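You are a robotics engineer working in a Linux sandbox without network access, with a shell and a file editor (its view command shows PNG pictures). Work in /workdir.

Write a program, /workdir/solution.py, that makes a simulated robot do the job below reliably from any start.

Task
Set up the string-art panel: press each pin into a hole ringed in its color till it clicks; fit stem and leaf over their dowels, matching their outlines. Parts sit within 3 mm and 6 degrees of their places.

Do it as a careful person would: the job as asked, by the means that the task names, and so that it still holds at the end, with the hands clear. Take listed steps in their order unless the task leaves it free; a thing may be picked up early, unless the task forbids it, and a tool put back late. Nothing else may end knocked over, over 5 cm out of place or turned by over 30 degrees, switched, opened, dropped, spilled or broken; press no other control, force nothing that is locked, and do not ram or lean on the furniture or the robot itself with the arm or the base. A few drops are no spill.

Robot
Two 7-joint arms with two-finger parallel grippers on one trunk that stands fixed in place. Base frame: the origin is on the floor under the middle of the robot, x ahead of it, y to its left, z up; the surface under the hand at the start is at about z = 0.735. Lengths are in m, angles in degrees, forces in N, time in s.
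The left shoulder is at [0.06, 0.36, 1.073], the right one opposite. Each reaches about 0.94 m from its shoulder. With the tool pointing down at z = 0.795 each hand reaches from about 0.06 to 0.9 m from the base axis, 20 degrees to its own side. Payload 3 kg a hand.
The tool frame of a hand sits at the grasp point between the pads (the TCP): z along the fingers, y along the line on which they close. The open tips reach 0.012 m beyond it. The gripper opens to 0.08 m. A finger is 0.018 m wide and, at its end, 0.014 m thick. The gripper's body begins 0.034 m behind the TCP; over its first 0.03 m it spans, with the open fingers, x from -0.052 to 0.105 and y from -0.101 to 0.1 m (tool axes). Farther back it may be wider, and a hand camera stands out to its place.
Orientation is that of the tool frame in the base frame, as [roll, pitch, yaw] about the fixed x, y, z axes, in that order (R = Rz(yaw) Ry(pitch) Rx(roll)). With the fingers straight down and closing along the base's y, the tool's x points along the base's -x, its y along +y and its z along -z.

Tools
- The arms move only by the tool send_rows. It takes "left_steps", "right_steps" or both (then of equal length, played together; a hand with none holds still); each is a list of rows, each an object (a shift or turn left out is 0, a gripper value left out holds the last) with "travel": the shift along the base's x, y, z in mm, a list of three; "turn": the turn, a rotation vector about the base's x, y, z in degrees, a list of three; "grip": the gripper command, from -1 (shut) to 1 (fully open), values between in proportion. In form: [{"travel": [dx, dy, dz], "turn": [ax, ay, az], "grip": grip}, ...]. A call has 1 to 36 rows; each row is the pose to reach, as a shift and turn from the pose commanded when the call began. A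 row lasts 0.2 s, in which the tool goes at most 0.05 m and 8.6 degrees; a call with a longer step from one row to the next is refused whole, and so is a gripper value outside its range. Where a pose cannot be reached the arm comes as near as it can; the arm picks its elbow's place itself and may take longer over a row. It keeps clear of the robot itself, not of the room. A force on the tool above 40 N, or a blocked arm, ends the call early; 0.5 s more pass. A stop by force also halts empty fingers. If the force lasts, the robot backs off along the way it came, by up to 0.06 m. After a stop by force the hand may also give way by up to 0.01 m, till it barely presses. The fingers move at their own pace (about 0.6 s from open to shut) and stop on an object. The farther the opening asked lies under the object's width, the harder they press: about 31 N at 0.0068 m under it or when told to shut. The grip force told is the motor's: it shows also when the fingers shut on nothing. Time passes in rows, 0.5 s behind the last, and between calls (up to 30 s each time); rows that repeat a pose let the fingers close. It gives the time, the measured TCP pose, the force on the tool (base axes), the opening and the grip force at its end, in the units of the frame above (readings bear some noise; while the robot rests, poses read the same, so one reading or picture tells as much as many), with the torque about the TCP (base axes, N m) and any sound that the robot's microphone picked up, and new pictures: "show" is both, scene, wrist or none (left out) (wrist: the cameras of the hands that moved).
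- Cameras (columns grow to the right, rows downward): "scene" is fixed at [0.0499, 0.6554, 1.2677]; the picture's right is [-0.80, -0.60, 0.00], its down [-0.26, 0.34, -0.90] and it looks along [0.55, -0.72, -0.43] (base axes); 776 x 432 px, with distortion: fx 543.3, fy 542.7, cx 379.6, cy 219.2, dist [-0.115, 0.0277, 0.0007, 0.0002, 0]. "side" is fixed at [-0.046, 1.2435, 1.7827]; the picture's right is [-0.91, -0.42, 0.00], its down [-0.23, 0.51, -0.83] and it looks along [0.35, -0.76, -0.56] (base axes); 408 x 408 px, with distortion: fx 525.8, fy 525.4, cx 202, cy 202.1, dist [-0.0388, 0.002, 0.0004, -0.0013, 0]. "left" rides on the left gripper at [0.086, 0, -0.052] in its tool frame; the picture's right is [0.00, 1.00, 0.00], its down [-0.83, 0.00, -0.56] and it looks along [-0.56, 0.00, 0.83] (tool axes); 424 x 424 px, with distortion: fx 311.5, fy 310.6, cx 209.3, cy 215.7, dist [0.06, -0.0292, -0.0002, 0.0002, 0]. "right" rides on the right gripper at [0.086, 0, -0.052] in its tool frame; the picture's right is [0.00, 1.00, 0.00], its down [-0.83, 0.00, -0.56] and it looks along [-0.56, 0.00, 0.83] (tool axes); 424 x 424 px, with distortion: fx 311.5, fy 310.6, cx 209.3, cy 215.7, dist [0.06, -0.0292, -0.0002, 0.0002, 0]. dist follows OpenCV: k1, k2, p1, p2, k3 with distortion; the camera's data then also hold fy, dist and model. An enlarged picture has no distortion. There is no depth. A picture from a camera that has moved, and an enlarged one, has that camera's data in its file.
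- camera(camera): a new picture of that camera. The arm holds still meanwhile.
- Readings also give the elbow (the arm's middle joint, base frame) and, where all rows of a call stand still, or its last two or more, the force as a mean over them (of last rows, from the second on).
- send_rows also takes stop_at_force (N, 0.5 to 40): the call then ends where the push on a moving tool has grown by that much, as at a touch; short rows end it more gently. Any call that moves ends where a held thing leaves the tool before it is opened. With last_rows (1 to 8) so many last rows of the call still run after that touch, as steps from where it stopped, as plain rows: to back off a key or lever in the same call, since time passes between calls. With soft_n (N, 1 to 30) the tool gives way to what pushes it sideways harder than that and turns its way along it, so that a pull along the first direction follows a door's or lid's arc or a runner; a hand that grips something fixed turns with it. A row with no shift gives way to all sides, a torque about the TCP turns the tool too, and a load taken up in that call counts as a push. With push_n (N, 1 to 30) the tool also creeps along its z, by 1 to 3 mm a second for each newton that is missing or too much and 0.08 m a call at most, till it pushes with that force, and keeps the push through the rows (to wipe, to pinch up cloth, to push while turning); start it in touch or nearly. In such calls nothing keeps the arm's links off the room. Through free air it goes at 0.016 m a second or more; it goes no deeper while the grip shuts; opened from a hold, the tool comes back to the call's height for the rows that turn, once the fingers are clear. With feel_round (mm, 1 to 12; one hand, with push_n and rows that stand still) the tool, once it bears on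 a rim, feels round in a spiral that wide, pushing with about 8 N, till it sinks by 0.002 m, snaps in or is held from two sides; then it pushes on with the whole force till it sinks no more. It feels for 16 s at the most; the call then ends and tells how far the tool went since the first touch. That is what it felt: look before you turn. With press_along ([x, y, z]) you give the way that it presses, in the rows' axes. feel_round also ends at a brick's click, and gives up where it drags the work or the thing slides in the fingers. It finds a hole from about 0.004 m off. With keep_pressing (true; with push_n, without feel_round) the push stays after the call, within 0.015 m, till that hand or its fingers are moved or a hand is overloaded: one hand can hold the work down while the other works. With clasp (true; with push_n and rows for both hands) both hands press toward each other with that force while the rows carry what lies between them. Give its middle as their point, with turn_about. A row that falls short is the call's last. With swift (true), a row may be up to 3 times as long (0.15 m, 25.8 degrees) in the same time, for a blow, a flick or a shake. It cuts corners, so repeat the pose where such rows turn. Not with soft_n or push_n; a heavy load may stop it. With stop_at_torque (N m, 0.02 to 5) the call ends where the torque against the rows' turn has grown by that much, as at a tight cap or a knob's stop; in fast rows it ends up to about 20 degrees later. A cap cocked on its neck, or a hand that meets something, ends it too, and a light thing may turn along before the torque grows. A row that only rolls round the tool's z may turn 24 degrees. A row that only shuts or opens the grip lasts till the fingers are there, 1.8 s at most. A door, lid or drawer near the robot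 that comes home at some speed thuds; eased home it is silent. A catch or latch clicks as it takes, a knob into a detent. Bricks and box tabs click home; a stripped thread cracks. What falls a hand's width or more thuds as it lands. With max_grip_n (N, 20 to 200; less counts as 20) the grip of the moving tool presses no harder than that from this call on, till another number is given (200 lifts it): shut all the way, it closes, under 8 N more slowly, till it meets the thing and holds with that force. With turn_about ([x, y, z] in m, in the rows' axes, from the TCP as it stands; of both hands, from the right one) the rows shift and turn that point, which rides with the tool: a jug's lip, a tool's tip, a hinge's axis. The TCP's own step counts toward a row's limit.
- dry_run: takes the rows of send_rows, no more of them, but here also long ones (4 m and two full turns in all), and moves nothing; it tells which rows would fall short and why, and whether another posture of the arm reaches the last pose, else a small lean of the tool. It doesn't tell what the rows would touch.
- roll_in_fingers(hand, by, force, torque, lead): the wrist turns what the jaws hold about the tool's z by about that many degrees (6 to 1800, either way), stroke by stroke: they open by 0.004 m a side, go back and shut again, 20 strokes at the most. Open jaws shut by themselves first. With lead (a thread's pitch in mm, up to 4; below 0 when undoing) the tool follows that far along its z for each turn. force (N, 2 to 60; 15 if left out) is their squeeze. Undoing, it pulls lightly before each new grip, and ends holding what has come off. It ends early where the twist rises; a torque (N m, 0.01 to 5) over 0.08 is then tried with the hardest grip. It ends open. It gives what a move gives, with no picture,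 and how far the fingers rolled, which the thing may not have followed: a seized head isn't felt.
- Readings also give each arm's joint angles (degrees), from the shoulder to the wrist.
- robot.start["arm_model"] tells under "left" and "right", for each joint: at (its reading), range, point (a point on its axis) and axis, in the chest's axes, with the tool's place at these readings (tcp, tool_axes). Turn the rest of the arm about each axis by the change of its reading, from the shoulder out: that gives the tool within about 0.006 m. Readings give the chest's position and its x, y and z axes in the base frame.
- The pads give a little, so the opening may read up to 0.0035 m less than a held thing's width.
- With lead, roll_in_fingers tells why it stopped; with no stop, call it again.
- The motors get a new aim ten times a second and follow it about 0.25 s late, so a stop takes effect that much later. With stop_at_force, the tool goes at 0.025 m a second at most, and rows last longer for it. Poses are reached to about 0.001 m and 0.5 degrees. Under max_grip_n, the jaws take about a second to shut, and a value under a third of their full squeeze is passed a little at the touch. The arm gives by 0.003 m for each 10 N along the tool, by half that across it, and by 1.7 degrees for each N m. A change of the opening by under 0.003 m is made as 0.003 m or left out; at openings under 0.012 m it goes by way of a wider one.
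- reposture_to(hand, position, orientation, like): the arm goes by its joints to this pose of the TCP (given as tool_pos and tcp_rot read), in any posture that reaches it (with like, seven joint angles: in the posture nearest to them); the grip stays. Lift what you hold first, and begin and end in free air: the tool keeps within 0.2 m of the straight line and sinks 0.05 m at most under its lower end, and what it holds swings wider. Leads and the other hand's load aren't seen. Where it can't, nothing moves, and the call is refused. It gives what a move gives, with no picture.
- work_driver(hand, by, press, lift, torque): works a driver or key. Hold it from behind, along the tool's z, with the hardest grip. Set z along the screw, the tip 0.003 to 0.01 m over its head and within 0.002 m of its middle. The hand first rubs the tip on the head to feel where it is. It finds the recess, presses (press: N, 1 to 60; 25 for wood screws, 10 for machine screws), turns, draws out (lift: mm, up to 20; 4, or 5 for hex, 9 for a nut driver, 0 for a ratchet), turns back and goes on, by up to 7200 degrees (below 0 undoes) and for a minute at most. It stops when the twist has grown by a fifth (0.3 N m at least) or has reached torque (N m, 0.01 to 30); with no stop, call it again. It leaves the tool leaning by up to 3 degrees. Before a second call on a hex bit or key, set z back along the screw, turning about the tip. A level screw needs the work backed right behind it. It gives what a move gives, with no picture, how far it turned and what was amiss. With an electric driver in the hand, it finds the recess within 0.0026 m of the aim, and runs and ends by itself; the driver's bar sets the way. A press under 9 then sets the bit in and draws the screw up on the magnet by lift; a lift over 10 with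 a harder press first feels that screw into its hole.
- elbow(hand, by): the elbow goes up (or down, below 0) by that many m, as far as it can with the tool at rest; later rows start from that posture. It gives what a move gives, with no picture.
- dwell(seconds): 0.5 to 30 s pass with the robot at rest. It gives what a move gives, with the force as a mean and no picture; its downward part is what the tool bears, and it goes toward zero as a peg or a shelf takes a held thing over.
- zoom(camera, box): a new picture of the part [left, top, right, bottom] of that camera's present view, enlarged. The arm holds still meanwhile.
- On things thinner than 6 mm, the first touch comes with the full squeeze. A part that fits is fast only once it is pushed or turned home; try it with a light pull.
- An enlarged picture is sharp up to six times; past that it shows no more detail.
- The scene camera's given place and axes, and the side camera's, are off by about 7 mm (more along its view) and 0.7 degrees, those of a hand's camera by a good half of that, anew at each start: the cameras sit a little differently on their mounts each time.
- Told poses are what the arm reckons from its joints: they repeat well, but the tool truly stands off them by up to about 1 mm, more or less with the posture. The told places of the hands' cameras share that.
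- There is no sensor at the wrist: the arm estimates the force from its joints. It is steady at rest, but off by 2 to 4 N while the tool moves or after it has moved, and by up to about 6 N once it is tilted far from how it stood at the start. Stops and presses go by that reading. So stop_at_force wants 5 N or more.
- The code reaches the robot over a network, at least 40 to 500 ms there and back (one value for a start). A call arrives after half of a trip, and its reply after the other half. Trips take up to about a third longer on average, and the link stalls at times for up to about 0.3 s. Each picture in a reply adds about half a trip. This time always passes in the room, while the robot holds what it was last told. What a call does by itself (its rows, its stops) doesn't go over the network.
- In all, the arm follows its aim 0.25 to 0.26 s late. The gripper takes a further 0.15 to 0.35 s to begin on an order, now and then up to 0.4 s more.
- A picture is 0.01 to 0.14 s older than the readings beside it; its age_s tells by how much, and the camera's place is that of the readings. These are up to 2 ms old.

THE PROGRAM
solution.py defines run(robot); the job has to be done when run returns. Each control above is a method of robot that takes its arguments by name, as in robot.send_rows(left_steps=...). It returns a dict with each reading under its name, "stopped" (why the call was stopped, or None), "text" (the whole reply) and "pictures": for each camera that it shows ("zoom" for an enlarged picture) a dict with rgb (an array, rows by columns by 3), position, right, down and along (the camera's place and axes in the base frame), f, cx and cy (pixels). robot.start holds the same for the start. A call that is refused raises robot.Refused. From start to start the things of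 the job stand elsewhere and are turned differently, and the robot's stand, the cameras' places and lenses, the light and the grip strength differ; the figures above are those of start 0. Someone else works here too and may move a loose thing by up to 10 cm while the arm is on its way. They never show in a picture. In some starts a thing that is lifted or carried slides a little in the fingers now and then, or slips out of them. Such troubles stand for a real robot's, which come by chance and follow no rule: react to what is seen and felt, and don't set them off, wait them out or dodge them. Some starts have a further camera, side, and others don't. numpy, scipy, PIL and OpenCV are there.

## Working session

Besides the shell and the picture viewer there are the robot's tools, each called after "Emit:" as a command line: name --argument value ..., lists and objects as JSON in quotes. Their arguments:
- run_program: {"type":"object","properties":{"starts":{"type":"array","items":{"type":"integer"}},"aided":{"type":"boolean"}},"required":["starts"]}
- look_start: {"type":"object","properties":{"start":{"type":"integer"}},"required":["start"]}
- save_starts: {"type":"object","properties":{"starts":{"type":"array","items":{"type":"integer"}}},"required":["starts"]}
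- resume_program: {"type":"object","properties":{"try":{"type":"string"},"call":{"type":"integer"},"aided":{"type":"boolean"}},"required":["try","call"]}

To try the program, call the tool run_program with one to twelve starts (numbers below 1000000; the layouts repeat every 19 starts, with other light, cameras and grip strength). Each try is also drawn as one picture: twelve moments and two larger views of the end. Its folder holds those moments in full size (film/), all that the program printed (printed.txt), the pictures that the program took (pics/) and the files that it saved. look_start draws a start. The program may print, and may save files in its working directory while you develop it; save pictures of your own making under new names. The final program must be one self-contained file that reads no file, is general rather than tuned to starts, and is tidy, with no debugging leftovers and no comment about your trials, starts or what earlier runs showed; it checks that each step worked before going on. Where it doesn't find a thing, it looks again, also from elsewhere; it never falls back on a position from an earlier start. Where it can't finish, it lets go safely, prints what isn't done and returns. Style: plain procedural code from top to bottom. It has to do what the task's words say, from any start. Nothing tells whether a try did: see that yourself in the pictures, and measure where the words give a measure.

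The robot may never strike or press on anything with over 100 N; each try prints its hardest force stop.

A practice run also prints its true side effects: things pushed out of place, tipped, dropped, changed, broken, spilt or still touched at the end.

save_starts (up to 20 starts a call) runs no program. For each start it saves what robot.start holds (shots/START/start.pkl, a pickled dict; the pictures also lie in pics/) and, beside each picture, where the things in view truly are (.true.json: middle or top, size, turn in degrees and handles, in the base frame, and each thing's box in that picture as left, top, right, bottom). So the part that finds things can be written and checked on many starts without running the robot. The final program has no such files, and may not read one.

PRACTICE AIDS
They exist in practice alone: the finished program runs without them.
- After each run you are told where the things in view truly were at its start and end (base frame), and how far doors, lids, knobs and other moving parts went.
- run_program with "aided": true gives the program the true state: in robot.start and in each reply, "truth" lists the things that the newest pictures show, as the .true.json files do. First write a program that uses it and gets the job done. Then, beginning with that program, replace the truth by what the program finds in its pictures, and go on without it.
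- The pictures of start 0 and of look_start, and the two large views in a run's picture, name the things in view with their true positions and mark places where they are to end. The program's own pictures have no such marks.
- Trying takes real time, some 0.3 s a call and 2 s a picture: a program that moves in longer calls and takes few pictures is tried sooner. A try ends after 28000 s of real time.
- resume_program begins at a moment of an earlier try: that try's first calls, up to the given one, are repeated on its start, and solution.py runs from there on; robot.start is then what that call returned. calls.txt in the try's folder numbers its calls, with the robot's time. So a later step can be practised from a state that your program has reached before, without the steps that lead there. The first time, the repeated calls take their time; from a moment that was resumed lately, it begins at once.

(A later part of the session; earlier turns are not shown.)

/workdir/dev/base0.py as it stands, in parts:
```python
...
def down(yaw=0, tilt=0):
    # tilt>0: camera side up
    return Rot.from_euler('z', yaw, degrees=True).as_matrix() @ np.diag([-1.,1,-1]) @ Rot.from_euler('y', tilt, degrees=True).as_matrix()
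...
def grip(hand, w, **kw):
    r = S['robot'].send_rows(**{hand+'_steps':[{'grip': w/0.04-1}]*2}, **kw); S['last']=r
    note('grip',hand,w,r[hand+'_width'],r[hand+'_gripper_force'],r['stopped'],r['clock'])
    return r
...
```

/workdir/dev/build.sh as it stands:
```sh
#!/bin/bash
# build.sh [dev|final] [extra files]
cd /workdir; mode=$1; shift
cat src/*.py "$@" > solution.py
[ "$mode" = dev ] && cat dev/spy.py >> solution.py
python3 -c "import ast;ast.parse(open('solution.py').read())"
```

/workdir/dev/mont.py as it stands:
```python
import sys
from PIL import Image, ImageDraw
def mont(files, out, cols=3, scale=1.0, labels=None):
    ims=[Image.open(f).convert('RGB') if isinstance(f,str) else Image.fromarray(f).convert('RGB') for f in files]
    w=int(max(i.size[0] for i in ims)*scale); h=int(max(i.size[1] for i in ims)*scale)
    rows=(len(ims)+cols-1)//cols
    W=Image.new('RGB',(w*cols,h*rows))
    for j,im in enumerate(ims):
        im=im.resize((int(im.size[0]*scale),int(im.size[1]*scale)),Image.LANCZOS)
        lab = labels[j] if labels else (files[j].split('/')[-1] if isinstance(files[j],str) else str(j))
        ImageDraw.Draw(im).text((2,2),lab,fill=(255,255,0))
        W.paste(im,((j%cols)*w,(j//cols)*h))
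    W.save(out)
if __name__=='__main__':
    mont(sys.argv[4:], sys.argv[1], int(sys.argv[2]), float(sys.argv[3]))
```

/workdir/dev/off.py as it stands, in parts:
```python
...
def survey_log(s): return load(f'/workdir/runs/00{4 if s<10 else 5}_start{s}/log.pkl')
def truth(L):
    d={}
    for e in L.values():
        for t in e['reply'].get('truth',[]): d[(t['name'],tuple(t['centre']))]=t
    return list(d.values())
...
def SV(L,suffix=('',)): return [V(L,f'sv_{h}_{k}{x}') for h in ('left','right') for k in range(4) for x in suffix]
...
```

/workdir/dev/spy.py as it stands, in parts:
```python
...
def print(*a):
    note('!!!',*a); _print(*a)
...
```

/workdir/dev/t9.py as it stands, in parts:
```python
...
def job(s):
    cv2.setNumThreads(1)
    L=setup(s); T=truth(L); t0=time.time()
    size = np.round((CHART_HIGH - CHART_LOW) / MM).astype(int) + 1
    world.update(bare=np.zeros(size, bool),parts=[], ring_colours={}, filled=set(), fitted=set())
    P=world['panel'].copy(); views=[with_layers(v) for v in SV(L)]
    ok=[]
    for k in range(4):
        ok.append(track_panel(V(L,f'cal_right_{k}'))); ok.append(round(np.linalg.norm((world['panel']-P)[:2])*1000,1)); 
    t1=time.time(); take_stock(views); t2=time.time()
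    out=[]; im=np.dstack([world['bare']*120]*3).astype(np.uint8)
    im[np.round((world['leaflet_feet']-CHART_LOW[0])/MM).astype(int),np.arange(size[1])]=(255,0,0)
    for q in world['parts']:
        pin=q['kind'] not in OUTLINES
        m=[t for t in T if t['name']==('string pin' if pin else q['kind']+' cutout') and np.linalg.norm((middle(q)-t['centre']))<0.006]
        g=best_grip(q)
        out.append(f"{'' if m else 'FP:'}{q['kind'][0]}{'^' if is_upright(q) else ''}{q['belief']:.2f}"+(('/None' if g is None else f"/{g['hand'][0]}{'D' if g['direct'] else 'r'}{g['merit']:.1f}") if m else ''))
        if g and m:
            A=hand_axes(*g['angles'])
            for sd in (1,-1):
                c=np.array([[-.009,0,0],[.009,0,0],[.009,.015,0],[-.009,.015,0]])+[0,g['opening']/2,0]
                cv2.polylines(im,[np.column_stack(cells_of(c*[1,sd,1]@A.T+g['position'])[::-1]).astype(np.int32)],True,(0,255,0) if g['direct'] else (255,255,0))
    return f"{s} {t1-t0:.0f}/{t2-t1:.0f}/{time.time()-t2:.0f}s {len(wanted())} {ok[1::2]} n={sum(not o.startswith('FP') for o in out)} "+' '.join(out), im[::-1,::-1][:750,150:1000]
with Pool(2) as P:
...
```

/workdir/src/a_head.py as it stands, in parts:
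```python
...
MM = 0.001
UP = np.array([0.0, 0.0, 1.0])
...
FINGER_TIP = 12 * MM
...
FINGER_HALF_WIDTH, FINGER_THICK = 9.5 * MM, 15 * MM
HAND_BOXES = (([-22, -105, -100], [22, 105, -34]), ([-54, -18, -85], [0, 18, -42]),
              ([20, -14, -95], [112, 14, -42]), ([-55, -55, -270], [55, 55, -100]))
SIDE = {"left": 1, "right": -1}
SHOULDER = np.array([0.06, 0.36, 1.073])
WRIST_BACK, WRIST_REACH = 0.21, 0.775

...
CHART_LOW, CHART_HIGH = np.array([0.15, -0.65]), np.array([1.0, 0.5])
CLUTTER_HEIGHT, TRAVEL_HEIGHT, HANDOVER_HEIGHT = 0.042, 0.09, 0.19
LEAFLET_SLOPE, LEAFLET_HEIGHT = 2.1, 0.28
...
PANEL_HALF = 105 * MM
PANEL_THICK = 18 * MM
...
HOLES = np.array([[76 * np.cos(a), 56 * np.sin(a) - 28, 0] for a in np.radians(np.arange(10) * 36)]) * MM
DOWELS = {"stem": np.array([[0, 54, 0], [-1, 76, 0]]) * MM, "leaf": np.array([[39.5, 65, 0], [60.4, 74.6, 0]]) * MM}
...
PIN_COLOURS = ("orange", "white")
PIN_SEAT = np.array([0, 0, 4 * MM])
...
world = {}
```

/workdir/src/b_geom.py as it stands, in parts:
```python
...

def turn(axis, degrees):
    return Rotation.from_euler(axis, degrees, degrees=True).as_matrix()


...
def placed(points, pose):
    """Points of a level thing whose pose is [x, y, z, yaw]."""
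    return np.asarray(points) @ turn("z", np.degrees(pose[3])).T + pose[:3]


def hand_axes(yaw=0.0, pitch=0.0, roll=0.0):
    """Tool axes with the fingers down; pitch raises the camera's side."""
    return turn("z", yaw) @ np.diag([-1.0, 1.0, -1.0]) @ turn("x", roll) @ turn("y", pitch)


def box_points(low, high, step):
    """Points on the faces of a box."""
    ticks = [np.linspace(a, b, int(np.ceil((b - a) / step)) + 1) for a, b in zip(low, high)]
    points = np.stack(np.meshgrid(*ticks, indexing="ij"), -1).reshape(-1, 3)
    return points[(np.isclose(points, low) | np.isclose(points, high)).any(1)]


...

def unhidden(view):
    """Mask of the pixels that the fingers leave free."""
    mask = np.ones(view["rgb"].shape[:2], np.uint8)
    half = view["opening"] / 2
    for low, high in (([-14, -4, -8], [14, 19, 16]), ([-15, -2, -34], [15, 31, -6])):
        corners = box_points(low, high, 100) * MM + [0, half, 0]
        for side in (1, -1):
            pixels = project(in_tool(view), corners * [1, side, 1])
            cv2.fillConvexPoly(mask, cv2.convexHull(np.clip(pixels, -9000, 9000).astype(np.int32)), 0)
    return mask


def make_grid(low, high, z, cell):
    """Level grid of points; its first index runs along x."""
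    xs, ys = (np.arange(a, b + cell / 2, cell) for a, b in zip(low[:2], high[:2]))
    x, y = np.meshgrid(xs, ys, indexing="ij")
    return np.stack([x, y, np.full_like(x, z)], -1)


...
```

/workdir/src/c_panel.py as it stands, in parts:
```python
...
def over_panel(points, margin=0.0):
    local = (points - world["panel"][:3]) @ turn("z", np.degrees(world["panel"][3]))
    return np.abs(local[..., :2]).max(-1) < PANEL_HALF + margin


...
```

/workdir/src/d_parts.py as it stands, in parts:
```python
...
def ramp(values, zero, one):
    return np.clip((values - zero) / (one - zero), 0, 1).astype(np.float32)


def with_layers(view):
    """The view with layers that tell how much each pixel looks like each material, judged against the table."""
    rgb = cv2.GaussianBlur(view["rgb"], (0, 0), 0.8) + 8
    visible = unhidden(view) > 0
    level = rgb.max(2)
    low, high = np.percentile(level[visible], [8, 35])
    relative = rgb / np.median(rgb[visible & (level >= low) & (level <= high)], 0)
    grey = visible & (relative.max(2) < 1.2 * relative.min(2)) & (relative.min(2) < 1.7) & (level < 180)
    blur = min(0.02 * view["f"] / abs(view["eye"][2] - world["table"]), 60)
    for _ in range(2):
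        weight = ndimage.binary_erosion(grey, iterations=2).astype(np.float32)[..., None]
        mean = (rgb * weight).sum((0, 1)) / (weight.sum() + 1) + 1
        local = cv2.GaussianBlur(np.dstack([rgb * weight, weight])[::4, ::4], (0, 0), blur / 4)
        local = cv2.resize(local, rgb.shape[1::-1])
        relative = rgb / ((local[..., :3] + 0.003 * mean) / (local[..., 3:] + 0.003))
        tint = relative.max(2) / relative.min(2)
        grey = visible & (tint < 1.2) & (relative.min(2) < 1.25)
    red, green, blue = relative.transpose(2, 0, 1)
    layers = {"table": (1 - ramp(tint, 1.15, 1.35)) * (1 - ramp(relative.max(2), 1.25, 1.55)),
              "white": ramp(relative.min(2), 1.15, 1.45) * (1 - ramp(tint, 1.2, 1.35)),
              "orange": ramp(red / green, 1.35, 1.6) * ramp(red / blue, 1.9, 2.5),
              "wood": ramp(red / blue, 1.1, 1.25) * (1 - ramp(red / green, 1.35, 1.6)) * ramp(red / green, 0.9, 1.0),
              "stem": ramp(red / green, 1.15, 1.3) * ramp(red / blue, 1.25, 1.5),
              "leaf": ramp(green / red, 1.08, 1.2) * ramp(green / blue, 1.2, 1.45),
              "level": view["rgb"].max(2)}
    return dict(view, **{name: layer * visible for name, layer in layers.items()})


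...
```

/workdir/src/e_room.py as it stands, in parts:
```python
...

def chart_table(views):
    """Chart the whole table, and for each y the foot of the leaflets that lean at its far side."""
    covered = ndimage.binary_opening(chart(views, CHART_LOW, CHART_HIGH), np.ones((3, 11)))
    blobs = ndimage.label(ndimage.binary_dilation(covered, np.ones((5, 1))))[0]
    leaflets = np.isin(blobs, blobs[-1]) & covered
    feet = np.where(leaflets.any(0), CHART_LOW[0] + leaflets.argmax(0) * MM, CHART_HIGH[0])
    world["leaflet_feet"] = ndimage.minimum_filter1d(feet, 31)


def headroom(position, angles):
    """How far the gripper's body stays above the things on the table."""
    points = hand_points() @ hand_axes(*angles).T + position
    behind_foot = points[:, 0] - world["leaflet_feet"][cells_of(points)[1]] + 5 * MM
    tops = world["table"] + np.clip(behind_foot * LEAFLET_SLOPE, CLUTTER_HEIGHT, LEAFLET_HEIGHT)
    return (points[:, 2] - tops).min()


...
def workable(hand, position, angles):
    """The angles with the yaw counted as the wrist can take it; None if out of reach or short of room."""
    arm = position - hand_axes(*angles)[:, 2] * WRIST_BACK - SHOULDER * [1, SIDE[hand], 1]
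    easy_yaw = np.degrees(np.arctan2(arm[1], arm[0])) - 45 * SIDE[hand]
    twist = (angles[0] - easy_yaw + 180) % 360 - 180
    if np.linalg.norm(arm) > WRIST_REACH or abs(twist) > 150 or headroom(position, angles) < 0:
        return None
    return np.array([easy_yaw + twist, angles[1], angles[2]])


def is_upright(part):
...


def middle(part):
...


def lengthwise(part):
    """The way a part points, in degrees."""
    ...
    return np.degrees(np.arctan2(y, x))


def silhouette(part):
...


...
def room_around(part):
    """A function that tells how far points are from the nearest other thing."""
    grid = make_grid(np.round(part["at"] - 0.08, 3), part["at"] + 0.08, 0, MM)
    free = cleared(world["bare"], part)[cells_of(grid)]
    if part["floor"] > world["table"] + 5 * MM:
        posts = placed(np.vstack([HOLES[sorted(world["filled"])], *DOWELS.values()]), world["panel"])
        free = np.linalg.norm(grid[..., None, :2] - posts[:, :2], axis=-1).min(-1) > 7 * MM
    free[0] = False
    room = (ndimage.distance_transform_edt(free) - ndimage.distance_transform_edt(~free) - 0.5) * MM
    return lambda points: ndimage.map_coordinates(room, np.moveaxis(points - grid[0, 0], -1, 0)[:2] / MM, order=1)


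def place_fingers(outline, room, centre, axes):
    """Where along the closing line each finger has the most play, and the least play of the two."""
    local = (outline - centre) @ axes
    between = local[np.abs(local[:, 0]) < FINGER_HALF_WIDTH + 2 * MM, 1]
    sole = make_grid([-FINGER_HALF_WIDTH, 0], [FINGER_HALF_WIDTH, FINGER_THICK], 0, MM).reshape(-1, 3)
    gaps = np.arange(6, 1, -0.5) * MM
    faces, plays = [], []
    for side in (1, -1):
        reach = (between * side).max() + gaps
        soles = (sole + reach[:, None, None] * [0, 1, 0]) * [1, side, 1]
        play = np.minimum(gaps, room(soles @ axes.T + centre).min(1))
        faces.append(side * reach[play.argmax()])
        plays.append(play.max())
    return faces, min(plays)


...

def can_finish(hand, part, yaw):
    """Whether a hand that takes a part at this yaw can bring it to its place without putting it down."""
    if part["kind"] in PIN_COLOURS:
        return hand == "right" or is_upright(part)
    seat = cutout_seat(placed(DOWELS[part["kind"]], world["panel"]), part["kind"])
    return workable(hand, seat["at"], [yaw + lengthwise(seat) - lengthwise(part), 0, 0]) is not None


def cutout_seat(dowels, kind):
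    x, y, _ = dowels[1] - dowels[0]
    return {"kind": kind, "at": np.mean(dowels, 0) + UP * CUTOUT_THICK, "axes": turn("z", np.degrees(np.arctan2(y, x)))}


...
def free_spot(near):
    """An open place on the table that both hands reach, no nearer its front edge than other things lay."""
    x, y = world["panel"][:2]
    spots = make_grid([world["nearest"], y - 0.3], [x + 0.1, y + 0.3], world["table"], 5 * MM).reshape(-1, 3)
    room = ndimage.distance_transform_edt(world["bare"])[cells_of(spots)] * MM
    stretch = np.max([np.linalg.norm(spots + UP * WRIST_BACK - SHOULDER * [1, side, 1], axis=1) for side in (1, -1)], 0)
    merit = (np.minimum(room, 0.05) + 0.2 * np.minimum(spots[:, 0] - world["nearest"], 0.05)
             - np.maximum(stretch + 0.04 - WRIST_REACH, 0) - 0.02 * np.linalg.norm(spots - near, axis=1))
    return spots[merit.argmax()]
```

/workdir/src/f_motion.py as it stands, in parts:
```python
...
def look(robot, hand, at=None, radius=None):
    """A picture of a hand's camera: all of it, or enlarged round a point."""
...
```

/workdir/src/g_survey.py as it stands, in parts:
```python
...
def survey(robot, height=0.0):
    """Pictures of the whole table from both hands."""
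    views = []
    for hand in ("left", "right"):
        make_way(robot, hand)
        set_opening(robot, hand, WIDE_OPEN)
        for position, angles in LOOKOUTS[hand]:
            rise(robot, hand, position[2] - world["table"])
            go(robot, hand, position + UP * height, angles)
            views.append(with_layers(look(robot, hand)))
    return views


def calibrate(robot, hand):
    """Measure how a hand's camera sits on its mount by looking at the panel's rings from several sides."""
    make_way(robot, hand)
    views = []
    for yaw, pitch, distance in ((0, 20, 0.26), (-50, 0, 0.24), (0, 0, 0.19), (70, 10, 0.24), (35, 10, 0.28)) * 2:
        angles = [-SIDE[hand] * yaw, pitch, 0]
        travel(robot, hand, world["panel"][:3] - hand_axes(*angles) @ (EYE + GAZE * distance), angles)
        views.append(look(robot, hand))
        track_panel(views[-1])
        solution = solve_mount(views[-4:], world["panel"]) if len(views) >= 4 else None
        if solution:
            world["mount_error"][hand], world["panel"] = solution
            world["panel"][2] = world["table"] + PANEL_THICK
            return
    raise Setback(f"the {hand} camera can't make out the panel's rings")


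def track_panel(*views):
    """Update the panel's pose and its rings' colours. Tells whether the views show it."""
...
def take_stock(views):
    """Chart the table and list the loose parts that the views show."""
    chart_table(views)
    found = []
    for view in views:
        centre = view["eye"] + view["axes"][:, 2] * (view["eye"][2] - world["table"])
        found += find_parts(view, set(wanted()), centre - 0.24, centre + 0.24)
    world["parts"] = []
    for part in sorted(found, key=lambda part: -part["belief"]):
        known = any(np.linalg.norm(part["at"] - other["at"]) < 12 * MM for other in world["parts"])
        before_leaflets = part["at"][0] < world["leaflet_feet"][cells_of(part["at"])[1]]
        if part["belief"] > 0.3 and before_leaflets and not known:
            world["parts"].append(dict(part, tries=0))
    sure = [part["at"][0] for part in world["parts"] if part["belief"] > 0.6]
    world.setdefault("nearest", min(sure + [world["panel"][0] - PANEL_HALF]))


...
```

View /tmp/a.png

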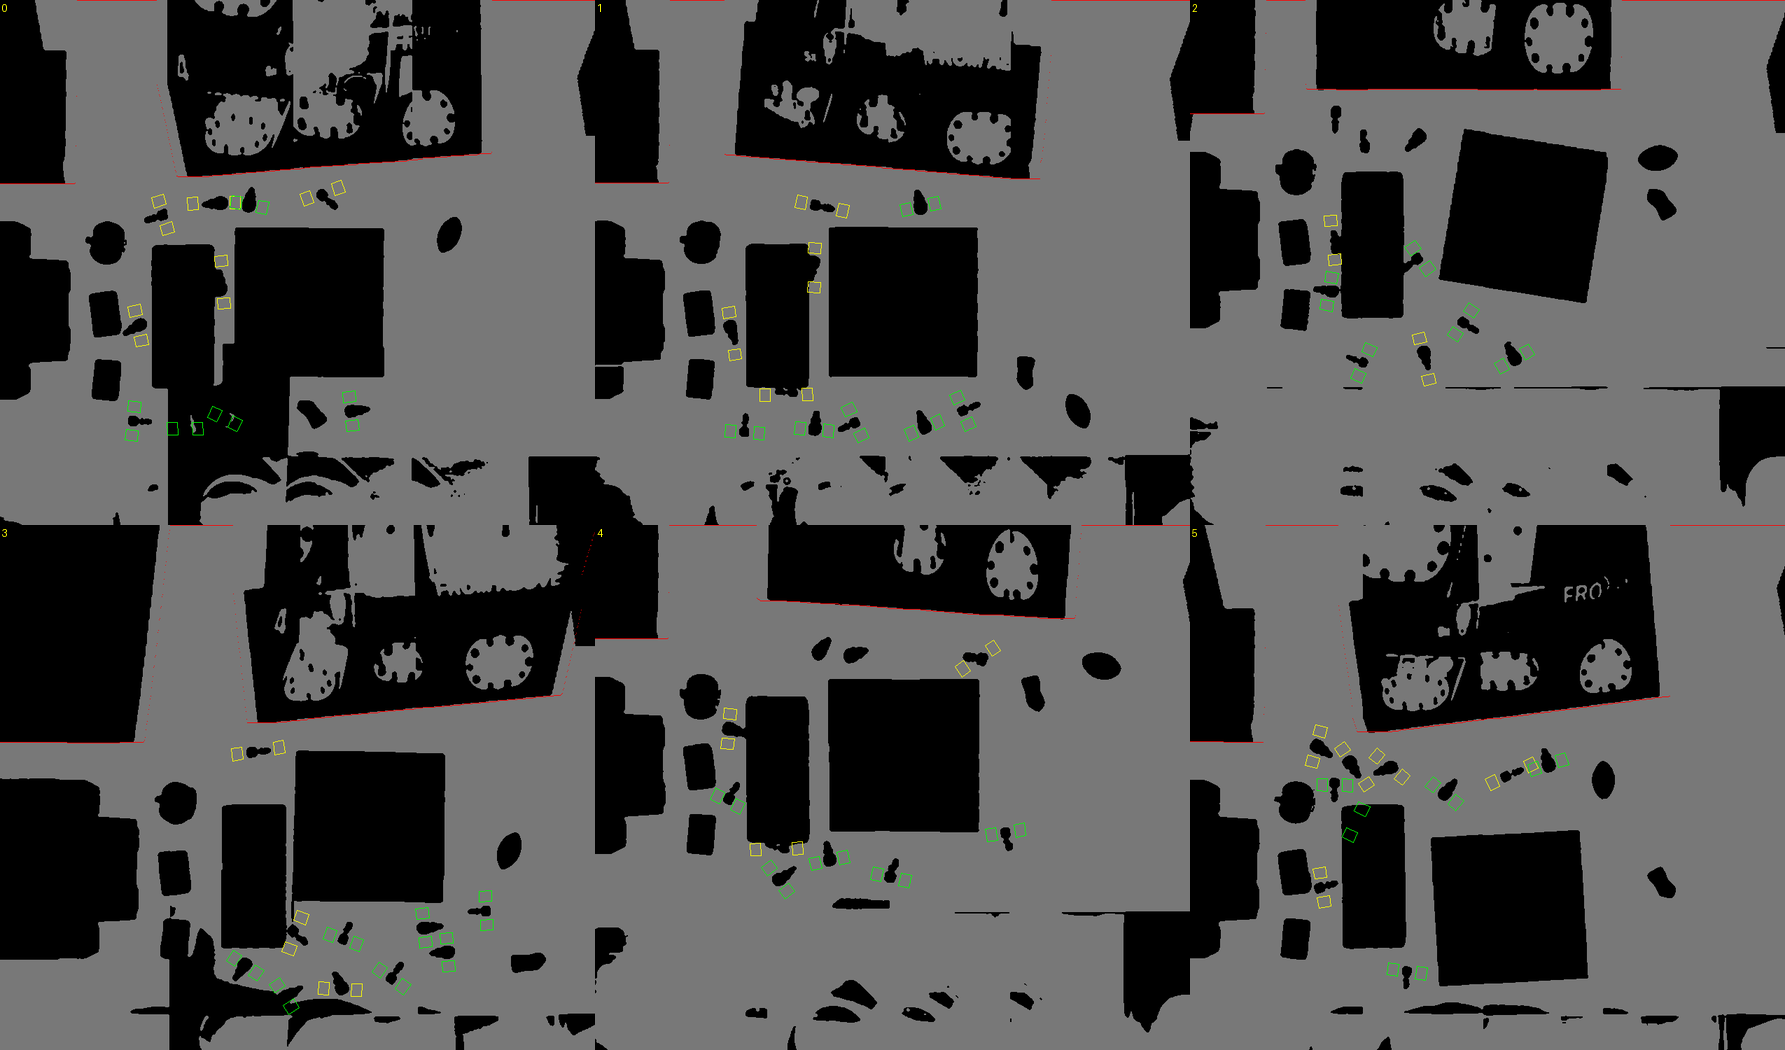

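```bash
cd /workdir/dev; python3 - <<'EOF'
from off import *
for s in range(19):
    L=survey_log(s); out=[]
    for t in truth(L):
        if t['name'] in ('string pin','stem cutout','leaf cutout'):
            d=[np.linalg.norm(np.array(t['centre'])+UP*0.2175-SHOULDER*[1,sd,1]) for sd in (1,-1)]
            if min(d)>0.76: out.append(f"{t['name'][:4]}{t['centre'][:2]} {min(d):.3f}")
    if out: print(s,out)
P=np.array([[0.06, 0.36, 0.0], [0.2136, 0.3344, 0.2871], [0.5652, 0.26, 0.1285], [0.6512, 0.2413, 0.0215]])
print(np.linalg.norm(np.diff(P,axis=0),axis=1))
EOF
grep -i -m6 'dry\|short' ../runs/003_start0/printed.txt ../runs/002_start0/printed.txt ../runs/003_start0/notes.txt | cut -c1-400
```

```text
0 ['stri[0.736, 0.02] 0.765']
2 ['stri[0.746, 0.014] 0.777']
3 ['stri[0.752, 0.025] 0.777']
10 ['stri[0.817, 0.044] 0.828', 'stri[0.81, -0.16] 0.785', 'stri[0.803, -0.248] 0.760']
11 ['stri[0.799, 0.03] 0.817', 'stri[0.83, 0.143] 0.808', 'stri[0.801, 0.101] 0.793']
14 ['stri[0.826, 0.024] 0.844', 'stri[0.811, -0.192] 0.778', 'stri[0.817, -0.026] 0.835']
17 ['stri[0.82, 0.048] 0.829', 'stri[0.809, -0.024] 0.829', 'stri[0.779, 0.134] 0.762']
18 ['stri[0.76, 0.007] 0.792', 'stri[0.814, 0.03] 0.831', 'stri[0.82, 0.099] 0.812', 'stri[0.786, 0.088] 0.784', 'stri[0.814, -0.021] 0.835']
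[0.3266 0.3928 0.1385]
```

```bash
cd /workdir; python3 - <<'EOF'
p='src/d_parts.py'; s=open(p).read()
s=s.replace('''    low, high = np.percentile(level[visible], [8, 35])
    relative = rgb / np.median(rgb[visible & (level >= low) & (level <= high)], 0)
    grey = visible & (relative.max(2) < 1.2 * relative.min(2)) & (relative.min(2) < 1.7) & (level < 180)
''','''    ground = ground_points(view, world["table"] + PANEL_THICK)
    around = visible & (ground[..., 0] > world["nearest"] - 0.03) & ~over_panel(ground, 5 * MM)
    around = around if around.mean() > 0.15 else visible
    low, high = np.percentile(level[around], [8, 35])
    relative = rgb / np.median(rgb[around & (level >= low) & (level <= high)], 0)
    grey = around & (relative.max(2) < 1.2 * relative.min(2)) & (relative.min(2) < 1.7) & (level < 180)
''')
s=s.replace("grey = visible & (tint < 1.2)","grey = around & (tint < 1.2)")
s=s.replace('''    layers = {"table": (1 - ramp(tint, 1.15, 1.35)) * (1 - ramp(relative.max(2), 1.25, 1.55)),''','''    excess = relative.max(2) - np.minimum(relative.min(2), 1)
    layers = {"table": ramp(excess / np.maximum(0.3, 0.42 * ndimage.maximum_filter(excess, 13)), 1.3, 0.7),''')
open(p,'w').write(s)
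p='src/b_geom.py'; s=open(p).read()
s=s.replace('''def unhidden(''','''def ground_points(view, z):
    """Where the ray of each pixel meets a level plane."""
    rows, columns = np.indices(view["rgb"].shape[:2])
    rays = np.dstack([columns - view["centre"][0], rows - view["centre"][1], np.full(rows.shape, view["f"])])
    rays = rays @ view["axes"].T
    return view["eye"] + rays * (z - view["eye"][2]) / np.minimum(rays[..., 2:], -1)


def unhidden(''')
open(p,'w').write(s)
p='src/a_head.py'; s=open(p).read()
s=s.replace("WRIST_BACK, WRIST_REACH = 0.21, 0.775","WRIST_BACK, WRIST_OFFSET, WRIST_REACH = 0.207, 0.088, 0.695")
s=s.replace("CLUTTER_HEIGHT, TRAVEL_HEIGHT, HANDOVER_HEIGHT = 0.042, 0.09, 0.19","CLUTTER_HEIGHT, POST_HEIGHT, TRAVEL_HEIGHT, HANDOVER_HEIGHT = 0.023, 0.042, 0.09, 0.19")
s=s.replace("([-54, -18, -85], [0, 18, -42])","([-53, -18, -85], [0, 18, -44])").replace("([20, -14, -95], [112, 14, -42])","([20, -14, -95], [111, 14, -46])")
open(p,'w').write(s)
p='src/e_room.py'; s=open(p).read()
s=s.replace('''    tops = world["table"] + np.clip(behind_foot * LEAFLET_SLOPE, CLUTTER_HEIGHT, LEAFLET_HEIGHT)
    return (points[:, 2] - tops).min()
''','''    tops = np.clip(behind_foot * LEAFLET_SLOPE, CLUTTER_HEIGHT, LEAFLET_HEIGHT)
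    tops = np.maximum(tops, POST_HEIGHT * (post_distance(points) < 22 * MM))
    return (points[:, 2] - tops).min() - world["table"]


def post_distance(points, but=None):
    """How far points are from the nearest dowel or standing pin."""
    posts = list(placed(np.vstack([HOLES[sorted(world["filled"])], *DOWELS.values()]), world["panel"]))
    posts += [part["at"] for part in world["parts"] if is_upright(part) and part["belief"] > 0.6 and part is not but]
    return np.linalg.norm(points[..., None, :2] - np.array(posts)[:, :2], axis=-1).min(-1)
''')
s=s.replace('''        posts = placed(np.vstack([HOLES[sorted(world["filled"])], *DOWELS.values()]), world["panel"])
        free = np.linalg.norm(grid[..., None, :2] - posts[:, :2], axis=-1).min(-1) > 7 * MM
''','''        free = post_distance(grid, part) > 7 * MM
''')
s=s.replace('''    arm = position - hand_axes(*angles)[:, 2] * WRIST_BACK - SHOULDER * [1, SIDE[hand], 1]
''','''    fingers = hand_axes(*angles)[:, 2]
    arm = position - fingers * WRIST_BACK - SHOULDER * [1, SIDE[hand], 1]
    stretch = np.hypot(arm @ fingers, np.linalg.norm(np.cross(arm, fingers)) - WRIST_OFFSET)
''').replace("if np.linalg.norm(arm) > WRIST_REACH or","if stretch > WRIST_REACH or")
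a=s.index("def place_fingers"); b=s.index("def can_finish")
s=s[:a]+'''def place_fingers(outline, room, position, angles):
    """Where along the closing line each finger has the most play, and the lesser of the two plays."""
    axes = hand_axes(angles[0])
    corners = box_points([-FINGER_HALF_WIDTH, 0, -8 * MM], [FINGER_HALF_WIDTH, 0, FINGER_TIP], 1) @ turn("y", angles[1]).T
    back, front = corners[:, 0].min(), corners[:, 0].max()
    sole = make_grid([back, 0], [front, FINGER_THICK], 0, MM).reshape(-1, 3)
    local = (outline - position) @ axes
    between = local[(local[:, 0] > back - 2 * MM) & (local[:, 0] < front + 2 * MM), 1]
    gaps = np.arange(6, 1, -0.5) * MM
    faces, plays = [], []
    for side in (1, -1):
        reach = (between * side).max() + gaps
        soles = (sole + reach[:, None, None] * [0, 1, 0]) * [1, side, 1]
        play = np.minimum(gaps, room(soles @ axes.T + position).min(1))
        faces.append(side * reach[play.argmax()])
        plays.append(play.max())
    return faces, min(plays)


def reaching_down(point, angles):
    """Tool position with the pads over a point of a surface and the finger tips just clear of it."""
    axes = hand_axes(*angles)
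    lowest = FINGER_TIP * abs(axes[2, 2]) + FINGER_HALF_WIDTH * abs(axes[2, 0])
    pad = axes @ [-3 * MM * np.sign(np.round(angles[1])), 0, 7 * MM]
    return point - pad * [1, 1, 0] + UP * (lowest + 1.2 * MM)


def plan_grip(hand, part):
    """The best grip from above. A grip that isn't 'direct' only serves to move the part to a better place."""
    outline, room, upright = silhouette(part), room_around(part), is_upright(part)
    floor = part["at"][2] + PIN_SEAT[2] - FINGER_TIP - MM if upright else part["floor"]
    grips = []
    for skew in range(0, 360, 10):
        slant = 0 if upright else abs((skew + 90) % 180 - 90)
        point = np.append((part["at"] if slant < 45 else middle(part))[:2], floor)
        leans = ([lengthwise(part) + skew, pitch, 0] for pitch in (0, 12, -12, 22, 30) if not 40 < slant < 80)
        angles = first_of(workable(hand, reaching_down(point, lean), lean) for lean in leans)
        if angles is None:
            continue
        axes = hand_axes(angles[0])
        direct = slant == 0 and can_finish(hand, part, angles)
        flaw = 2.2 * (not direct) + 0.04 * min(slant, 100 - slant) + 0.03 * abs(angles[1])
        for slide in (0, -2, 2, -4, 4):
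            position = reaching_down(point, angles) + axes[:, 0] * slide * MM
            faces, play = place_fingers(outline, room, position, angles)
            merit = min(play / MM, 4) - flaw - 0.15 * abs(slide) - 0.002 * abs(angles[0] + 60 * SIDE[hand])
            grips.append({"hand": hand, "position": position + axes[:, 1] * np.mean(faces), "angles": angles,
                          "opening": faces[0] - faces[1], "direct": direct, "merit": merit})
    return max(grips, key=lambda grip: grip["merit"], default=None)


'''+s[b:]
a=s.index("def can_finish"); b=s.index("def cutout_seat")
s=s[:a]+'''def can_finish(hand, part, angles):
    """Whether a hand that takes a part at these angles can bring it to its place without putting it down."""
    if is_upright(part):
        return angles[1] == 0
    if part["kind"] in PIN_COLOURS:
        return hand == "right" and hand_axes(*angles)[:, 2] @ part["axes"][:, 2] > -0.03
    seat = cutout_seat(placed(DOWELS[part["kind"]], world["panel"]), part["kind"])
    return workable(hand, seat["at"], angles + [lengthwise(seat) - lengthwise(part), 0, 0]) is not None


'''+s[b:]
s=s.replace("np.maximum(stretch + 0.04 - WRIST_REACH, 0)","np.maximum(stretch - 0.04 - WRIST_REACH, 0)")
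open(p,'w').write(s)
p='src/b_geom.py'; s=open(p).read()
s=s.replace('''def turn(axis''','''def first_of(options):
    return next((option for option in options if option is not None), None)


def turn(axis''')
open(p,'w').write(s)
p='src/g_survey.py'; s=open(p).read()
s=s.replace("views.append(with_layers(look(robot, hand)))","views.append(look(robot, hand))")
s=s.replace("        track_panel(views[-1])\n","")
s=s.replace('''    chart_table(views)
    found = []''','''    views = [with_layers(view) for view in views]
    chart_table(views)
    found = []''')
s=s.replace('''    sure = [part["at"][0] for part in world["parts"] if part["belief"] > 0.6]
    world.setdefault("nearest", min(sure + [world["panel"][0] - PANEL_HALF]))''','''    world["nearest"] = min([world["nearest"]] + [part["at"][0] for part in world["parts"] if part["belief"] > 0.7])''')
s=s.replace('''    chart_table(views)
    for hand in SIDE:''','''    world["nearest"] = world["panel"][0] - PANEL_HALF
    chart_table([with_layers(view) for view in views])
    for hand in SIDE:''')
s=s.replace('part["belief"] > 0.3 and','part["belief"] > 0.4 and')
open(p,'w').write(s)
p='dev/t9.py'; s=open(p).read()
s=s.replace("views=[with_layers(v) for v in SV(L)]","views=SV(L); world['nearest']=P[0]-0.105").replace("for k in range(4):","for k in range(1):").replace("np.linalg.norm((middle(q)-t['centre']))<0.006","np.linalg.norm((middle(q)-t['centre'])[:2])<0.006").replace(" {ok[1::2]}","")
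s=s.replace("+' '.join(out)","+' '.join(o for o in out if not (o.startswith('FP') and o[-2]=='4') and not o[-5:-2] in ('rD4','rD3'))")
open(p,'w').write(s)
EOF
cd dev; export OMP_NUM_THREADS=1 OPENBLAS_NUM_THREADS=1; timeout 570 python3 t9.py 4 9 11 18 14 15 0 1 2 3 5 6 7 8 10 12 13 16 17
```

```text
4 0/9/3s 12 n=12 o0.97/rr1.3 w0.97/rr0.5 w0.96/lr1.8 w0.95/rr1.0 o0.93/rD0.8 o0.88/rr-6.0 FP:w^0.53 FP:w0.50
9 0/10/4s 12 n=12 w0.95/rr1.3 o0.94/rr0.3 o0.90/rr0.7 o0.89/rr1.0 w0.83/rr-1.5 o0.76/rr-5.6
11 0/9/2s 12 n=12 w0.98/lr0.7 o0.95/rr-0.2 w0.90/rD2.5 o0.87/lr-4.3 w0.85/lr1.3 l0.79/rD2.1
18 0/8/2s 12 n=12 w0.96/lr-0.1 o0.96/rr-2.3 w0.95/lr0.9 o0.91/lr-0.2 o0.89/rr1.0 w0.89/rr0.9 o0.85/rr0.6
14 0/9/2s 12 n=12 w0.97/rD1.6 w0.89/rr1.2 w0.86/rr-5.3 o0.83/lr1.7 o0.82/rr-0.4 o0.78/lr0.8 l0.70/rD2.4
15 0/9/4s 12 n=12 o0.98/rr0.4 o0.90/rr1.3 o0.87/lr0.7 FP:w0.68 FP:w0.53 FP:w0.52 FP:w0.51
0 0/10/3s 12 n=12 w0.98/rr1.3 o0.97/rr0.9 w0.91/rr-1.6 o0.78/rr-1.5 o0.69/rr-7.9 FP:w^0.60 FP:w^0.56 FP:w^0.55
1 0/10/4s 12 n=12 w0.95/rr1.2 w0.95/rr1.3 o0.92/lr1.7 FP:w^0.55 FP:w^0.52
2 0/8/2s 12 n=12 w0.96/rr-1.7 w0.93/lr0.9 o0.88/rr0.9
3 0/11/4s 12 n=12 o0.99/rr0.5 w0.96/rr1.3 w0.96/rr1.0 w0.94/rr1.2 o0.90/lr1.0 l0.82/rr1.3 w0.57/rr-7.1 FP:w^0.50
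5 0/9/3s 12 n=12 w0.98/rD2.3 w0.97/rr0.6 o0.94/lr1.8 FP:w^0.52
6 0/8/3s 12 n=12 w0.98/rr0.9 w0.97/rD2.4 w0.96/rr1.3 w0.95/rD1.3 o0.93/rr1.3 o0.88/rr1.4 FP:w0.50
7 0/10/4s 12 n=12 w0.98/rr-0.8 w0.97/rr1.2 o0.89/rr0.4 o0.83/rr1.0 FP:o^0.50 FP:w^0.50
8 0/8/2s 12 n=12 w0.98/rD1.4 w0.98/rr0.1 w0.96/rr1.4 w0.96/rr0.6 o0.96/lr1.3 o0.95/rr0.5
10 0/9/3s 12 n=12 w0.95/rr1.3 o0.93/lr0.6 w0.87/rr0.3 o0.86/None
12 0/9/2s 12 n=12 w0.98/rr-0.4 o0.96/rr1.3 o0.95/rr0.2 FP:w0.54
13 0/8/3s 12 n=12 w0.98/rr1.3 o0.91/rD-3.1 o0.88/rD1.9 FP:w0.54 FP:w0.53
16 0/9/3s 12 n=12 o0.96/rr0.4 o0.96/rr0.6 o0.89/rr0.5 FP:o0.53 FP:w0.53 FP:w^0.53 FP:w0.52
17 0/8/3s 12 n=12 w0.95/rr-7.5 w0.93/lr0.5 o0.91/rr0.7 w0.85/lr-0.1 w0.81/rr1.4 FP:w^0.52
```

View /tmp/a.png

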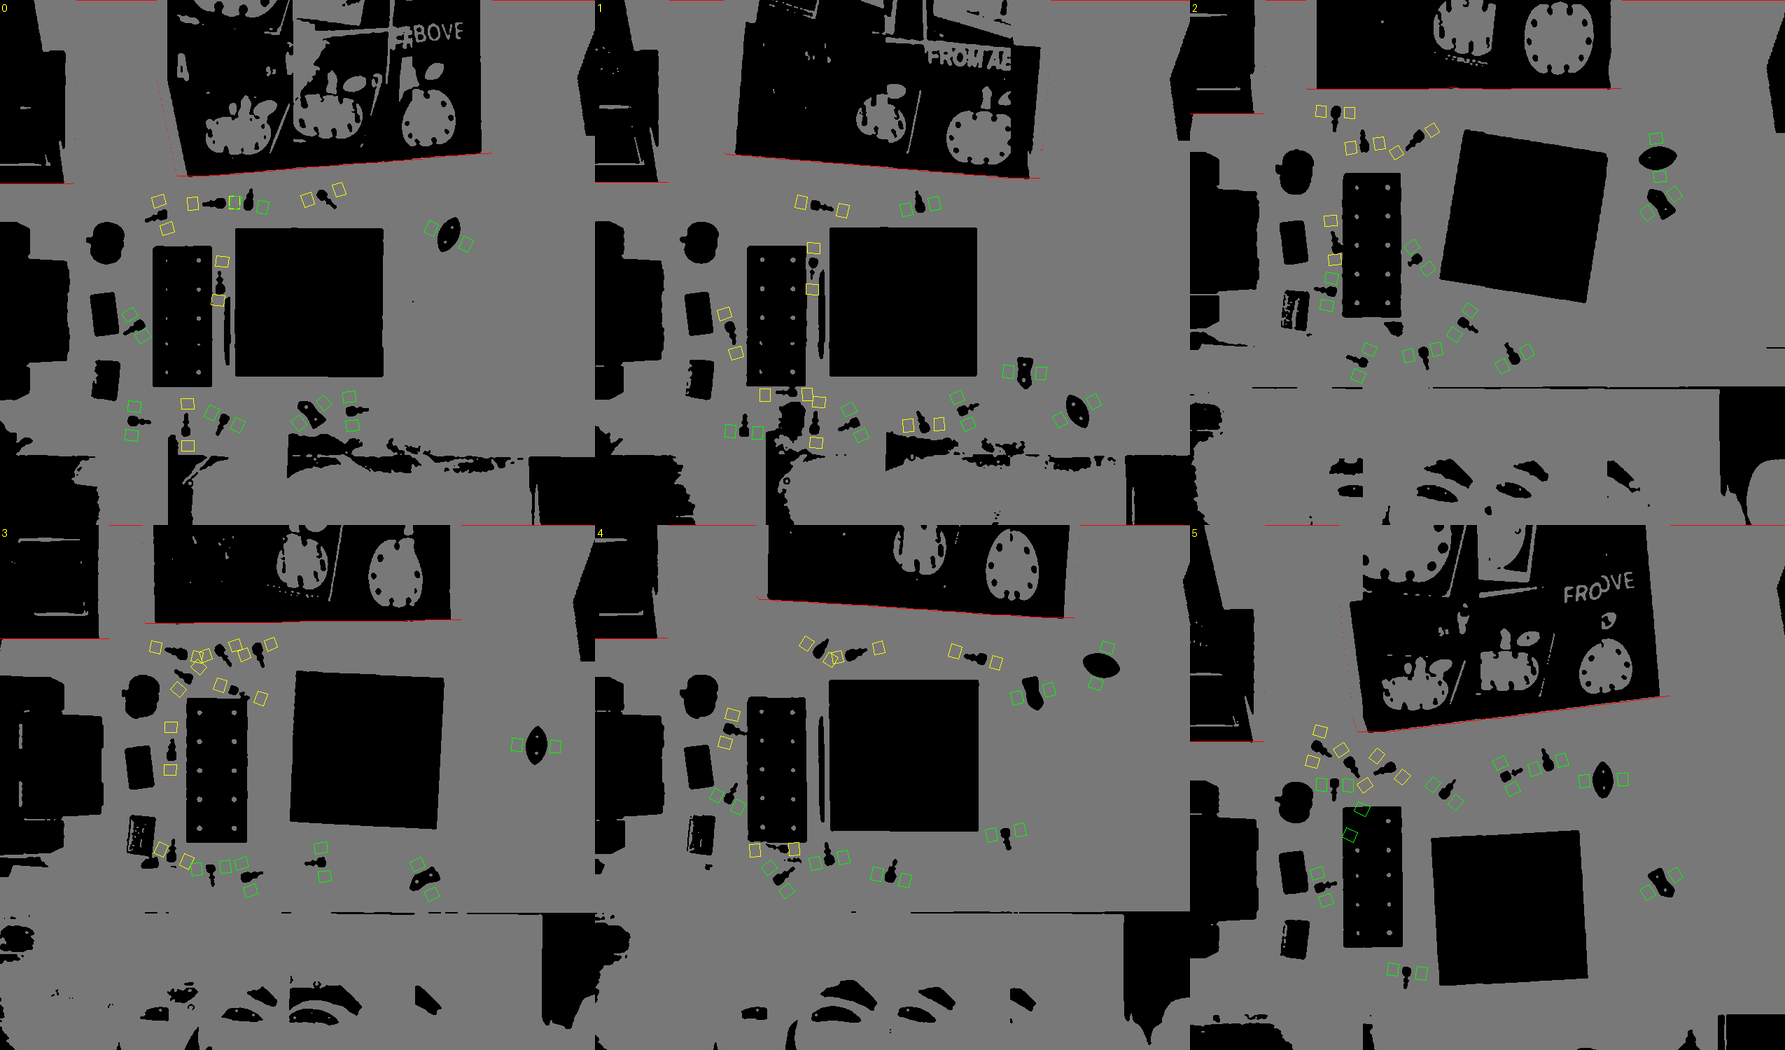

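```bash
cd /workdir; python3 - <<'EOF'
p='src/d_parts.py'; s=open(p).read()
s=s.replace('''        relative = rgb / ((local[..., :3] + 0.003 * mean) / (local[..., 3:] + 0.003))
''','''        local = (local[..., :3] + 0.003 * mean) / (local[..., 3:] + 0.003)
        relative = rgb / local
''')
s=s.replace("np.minimum(relative.min(2), 1)","np.minimum(relative.min(2), 1.2 * np.maximum(mean[1] / local[..., 1], 1))")
s=s.replace('world["nearest"] - 0.03','world["nearest"] - 0.05')
open(p,'w').write(s)
p='src/a_head.py'; s=open(p).read()
s=s.replace("([20, -14, -95], [111, 14, -46])","([20, -14, -90], [98, 14, -45]), ([98, -14, -90], [111, 14, -58])").replace("0.088, 0.695","0.088, 0.70")
open(p,'w').write(s)
p='src/e_room.py'; s=open(p).read()
s=s.replace("(0, 12, -12, 22, 30)","(0, 12, -12, 22, 30, -20)")
open(p,'w').write(s)
EOF
dev/build.sh dev; cd dev; export OMP_NUM_THREADS=1 OPENBLAS_NUM_THREADS=1; timeout 570 python3 t9.py 4 9 11 18 14 0 3 10 13 17
```

```text
4 0/8/3s 12 n=12 o0.97/rr1.3 w0.97/rr0.5 w0.96/lr1.8 o0.93/rD1.2 o0.88/rr-0.8 FP:w^0.53 FP:w0.52 FP:w0.50
9 0/9/4s 12 n=12 w0.94/rr1.3 o0.89/rr1.0 w0.83/rr-1.4 o0.72/rr-4.2 FP:w0.50
11 0/8/2s 12 n=12 w0.98/lr1.1 o0.95/lr1.2 w0.90/rD2.4 o0.87/lr-2.7 w0.85/lr1.7 l0.79/rD2.1
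18 0/7/2s 12 n=12 w0.96/lr-0.1 o0.96/rD2.9 w0.95/lr1.3 o0.91/lr0.7 o0.89/rr1.3 w0.87/rr0.9 o0.85/rr0.9
14 0/8/2s 12 n=12 w0.97/rD2.1 w0.88/rr1.2 o0.82/lr1.7 o0.82/rr-0.2 w0.80/rr-4.9 o0.78/lr1.1 l0.70/rD2.4
0 0/9/4s 12 n=12 w0.98/rr1.3 o0.97/rr1.3 o0.70/rr-7.9 FP:w^0.60 FP:w^0.56 FP:w^0.55
3 0/10/3s 12 n=12 o0.99/rr0.5 w0.96/rr1.3 w0.96/rr0.9 w0.94/rr1.2 o0.90/lr1.0 l0.82/rr1.3 FP:w^0.50
10 0/8/3s 12 n=12 w0.95/rr1.3 o0.93/lr1.1 w0.87/rr-0.6 o0.86/rr0.9
13 0/8/3s 12 n=12 w0.98/rr1.3 o0.88/rD1.9 FP:w0.56 FP:w0.51 FP:w0.50
17 0/8/3s 12 n=12 w0.95/rr1.3 w0.93/lr0.5 o0.91/rr0.7 w0.85/rr0.2 FP:w^0.52
```

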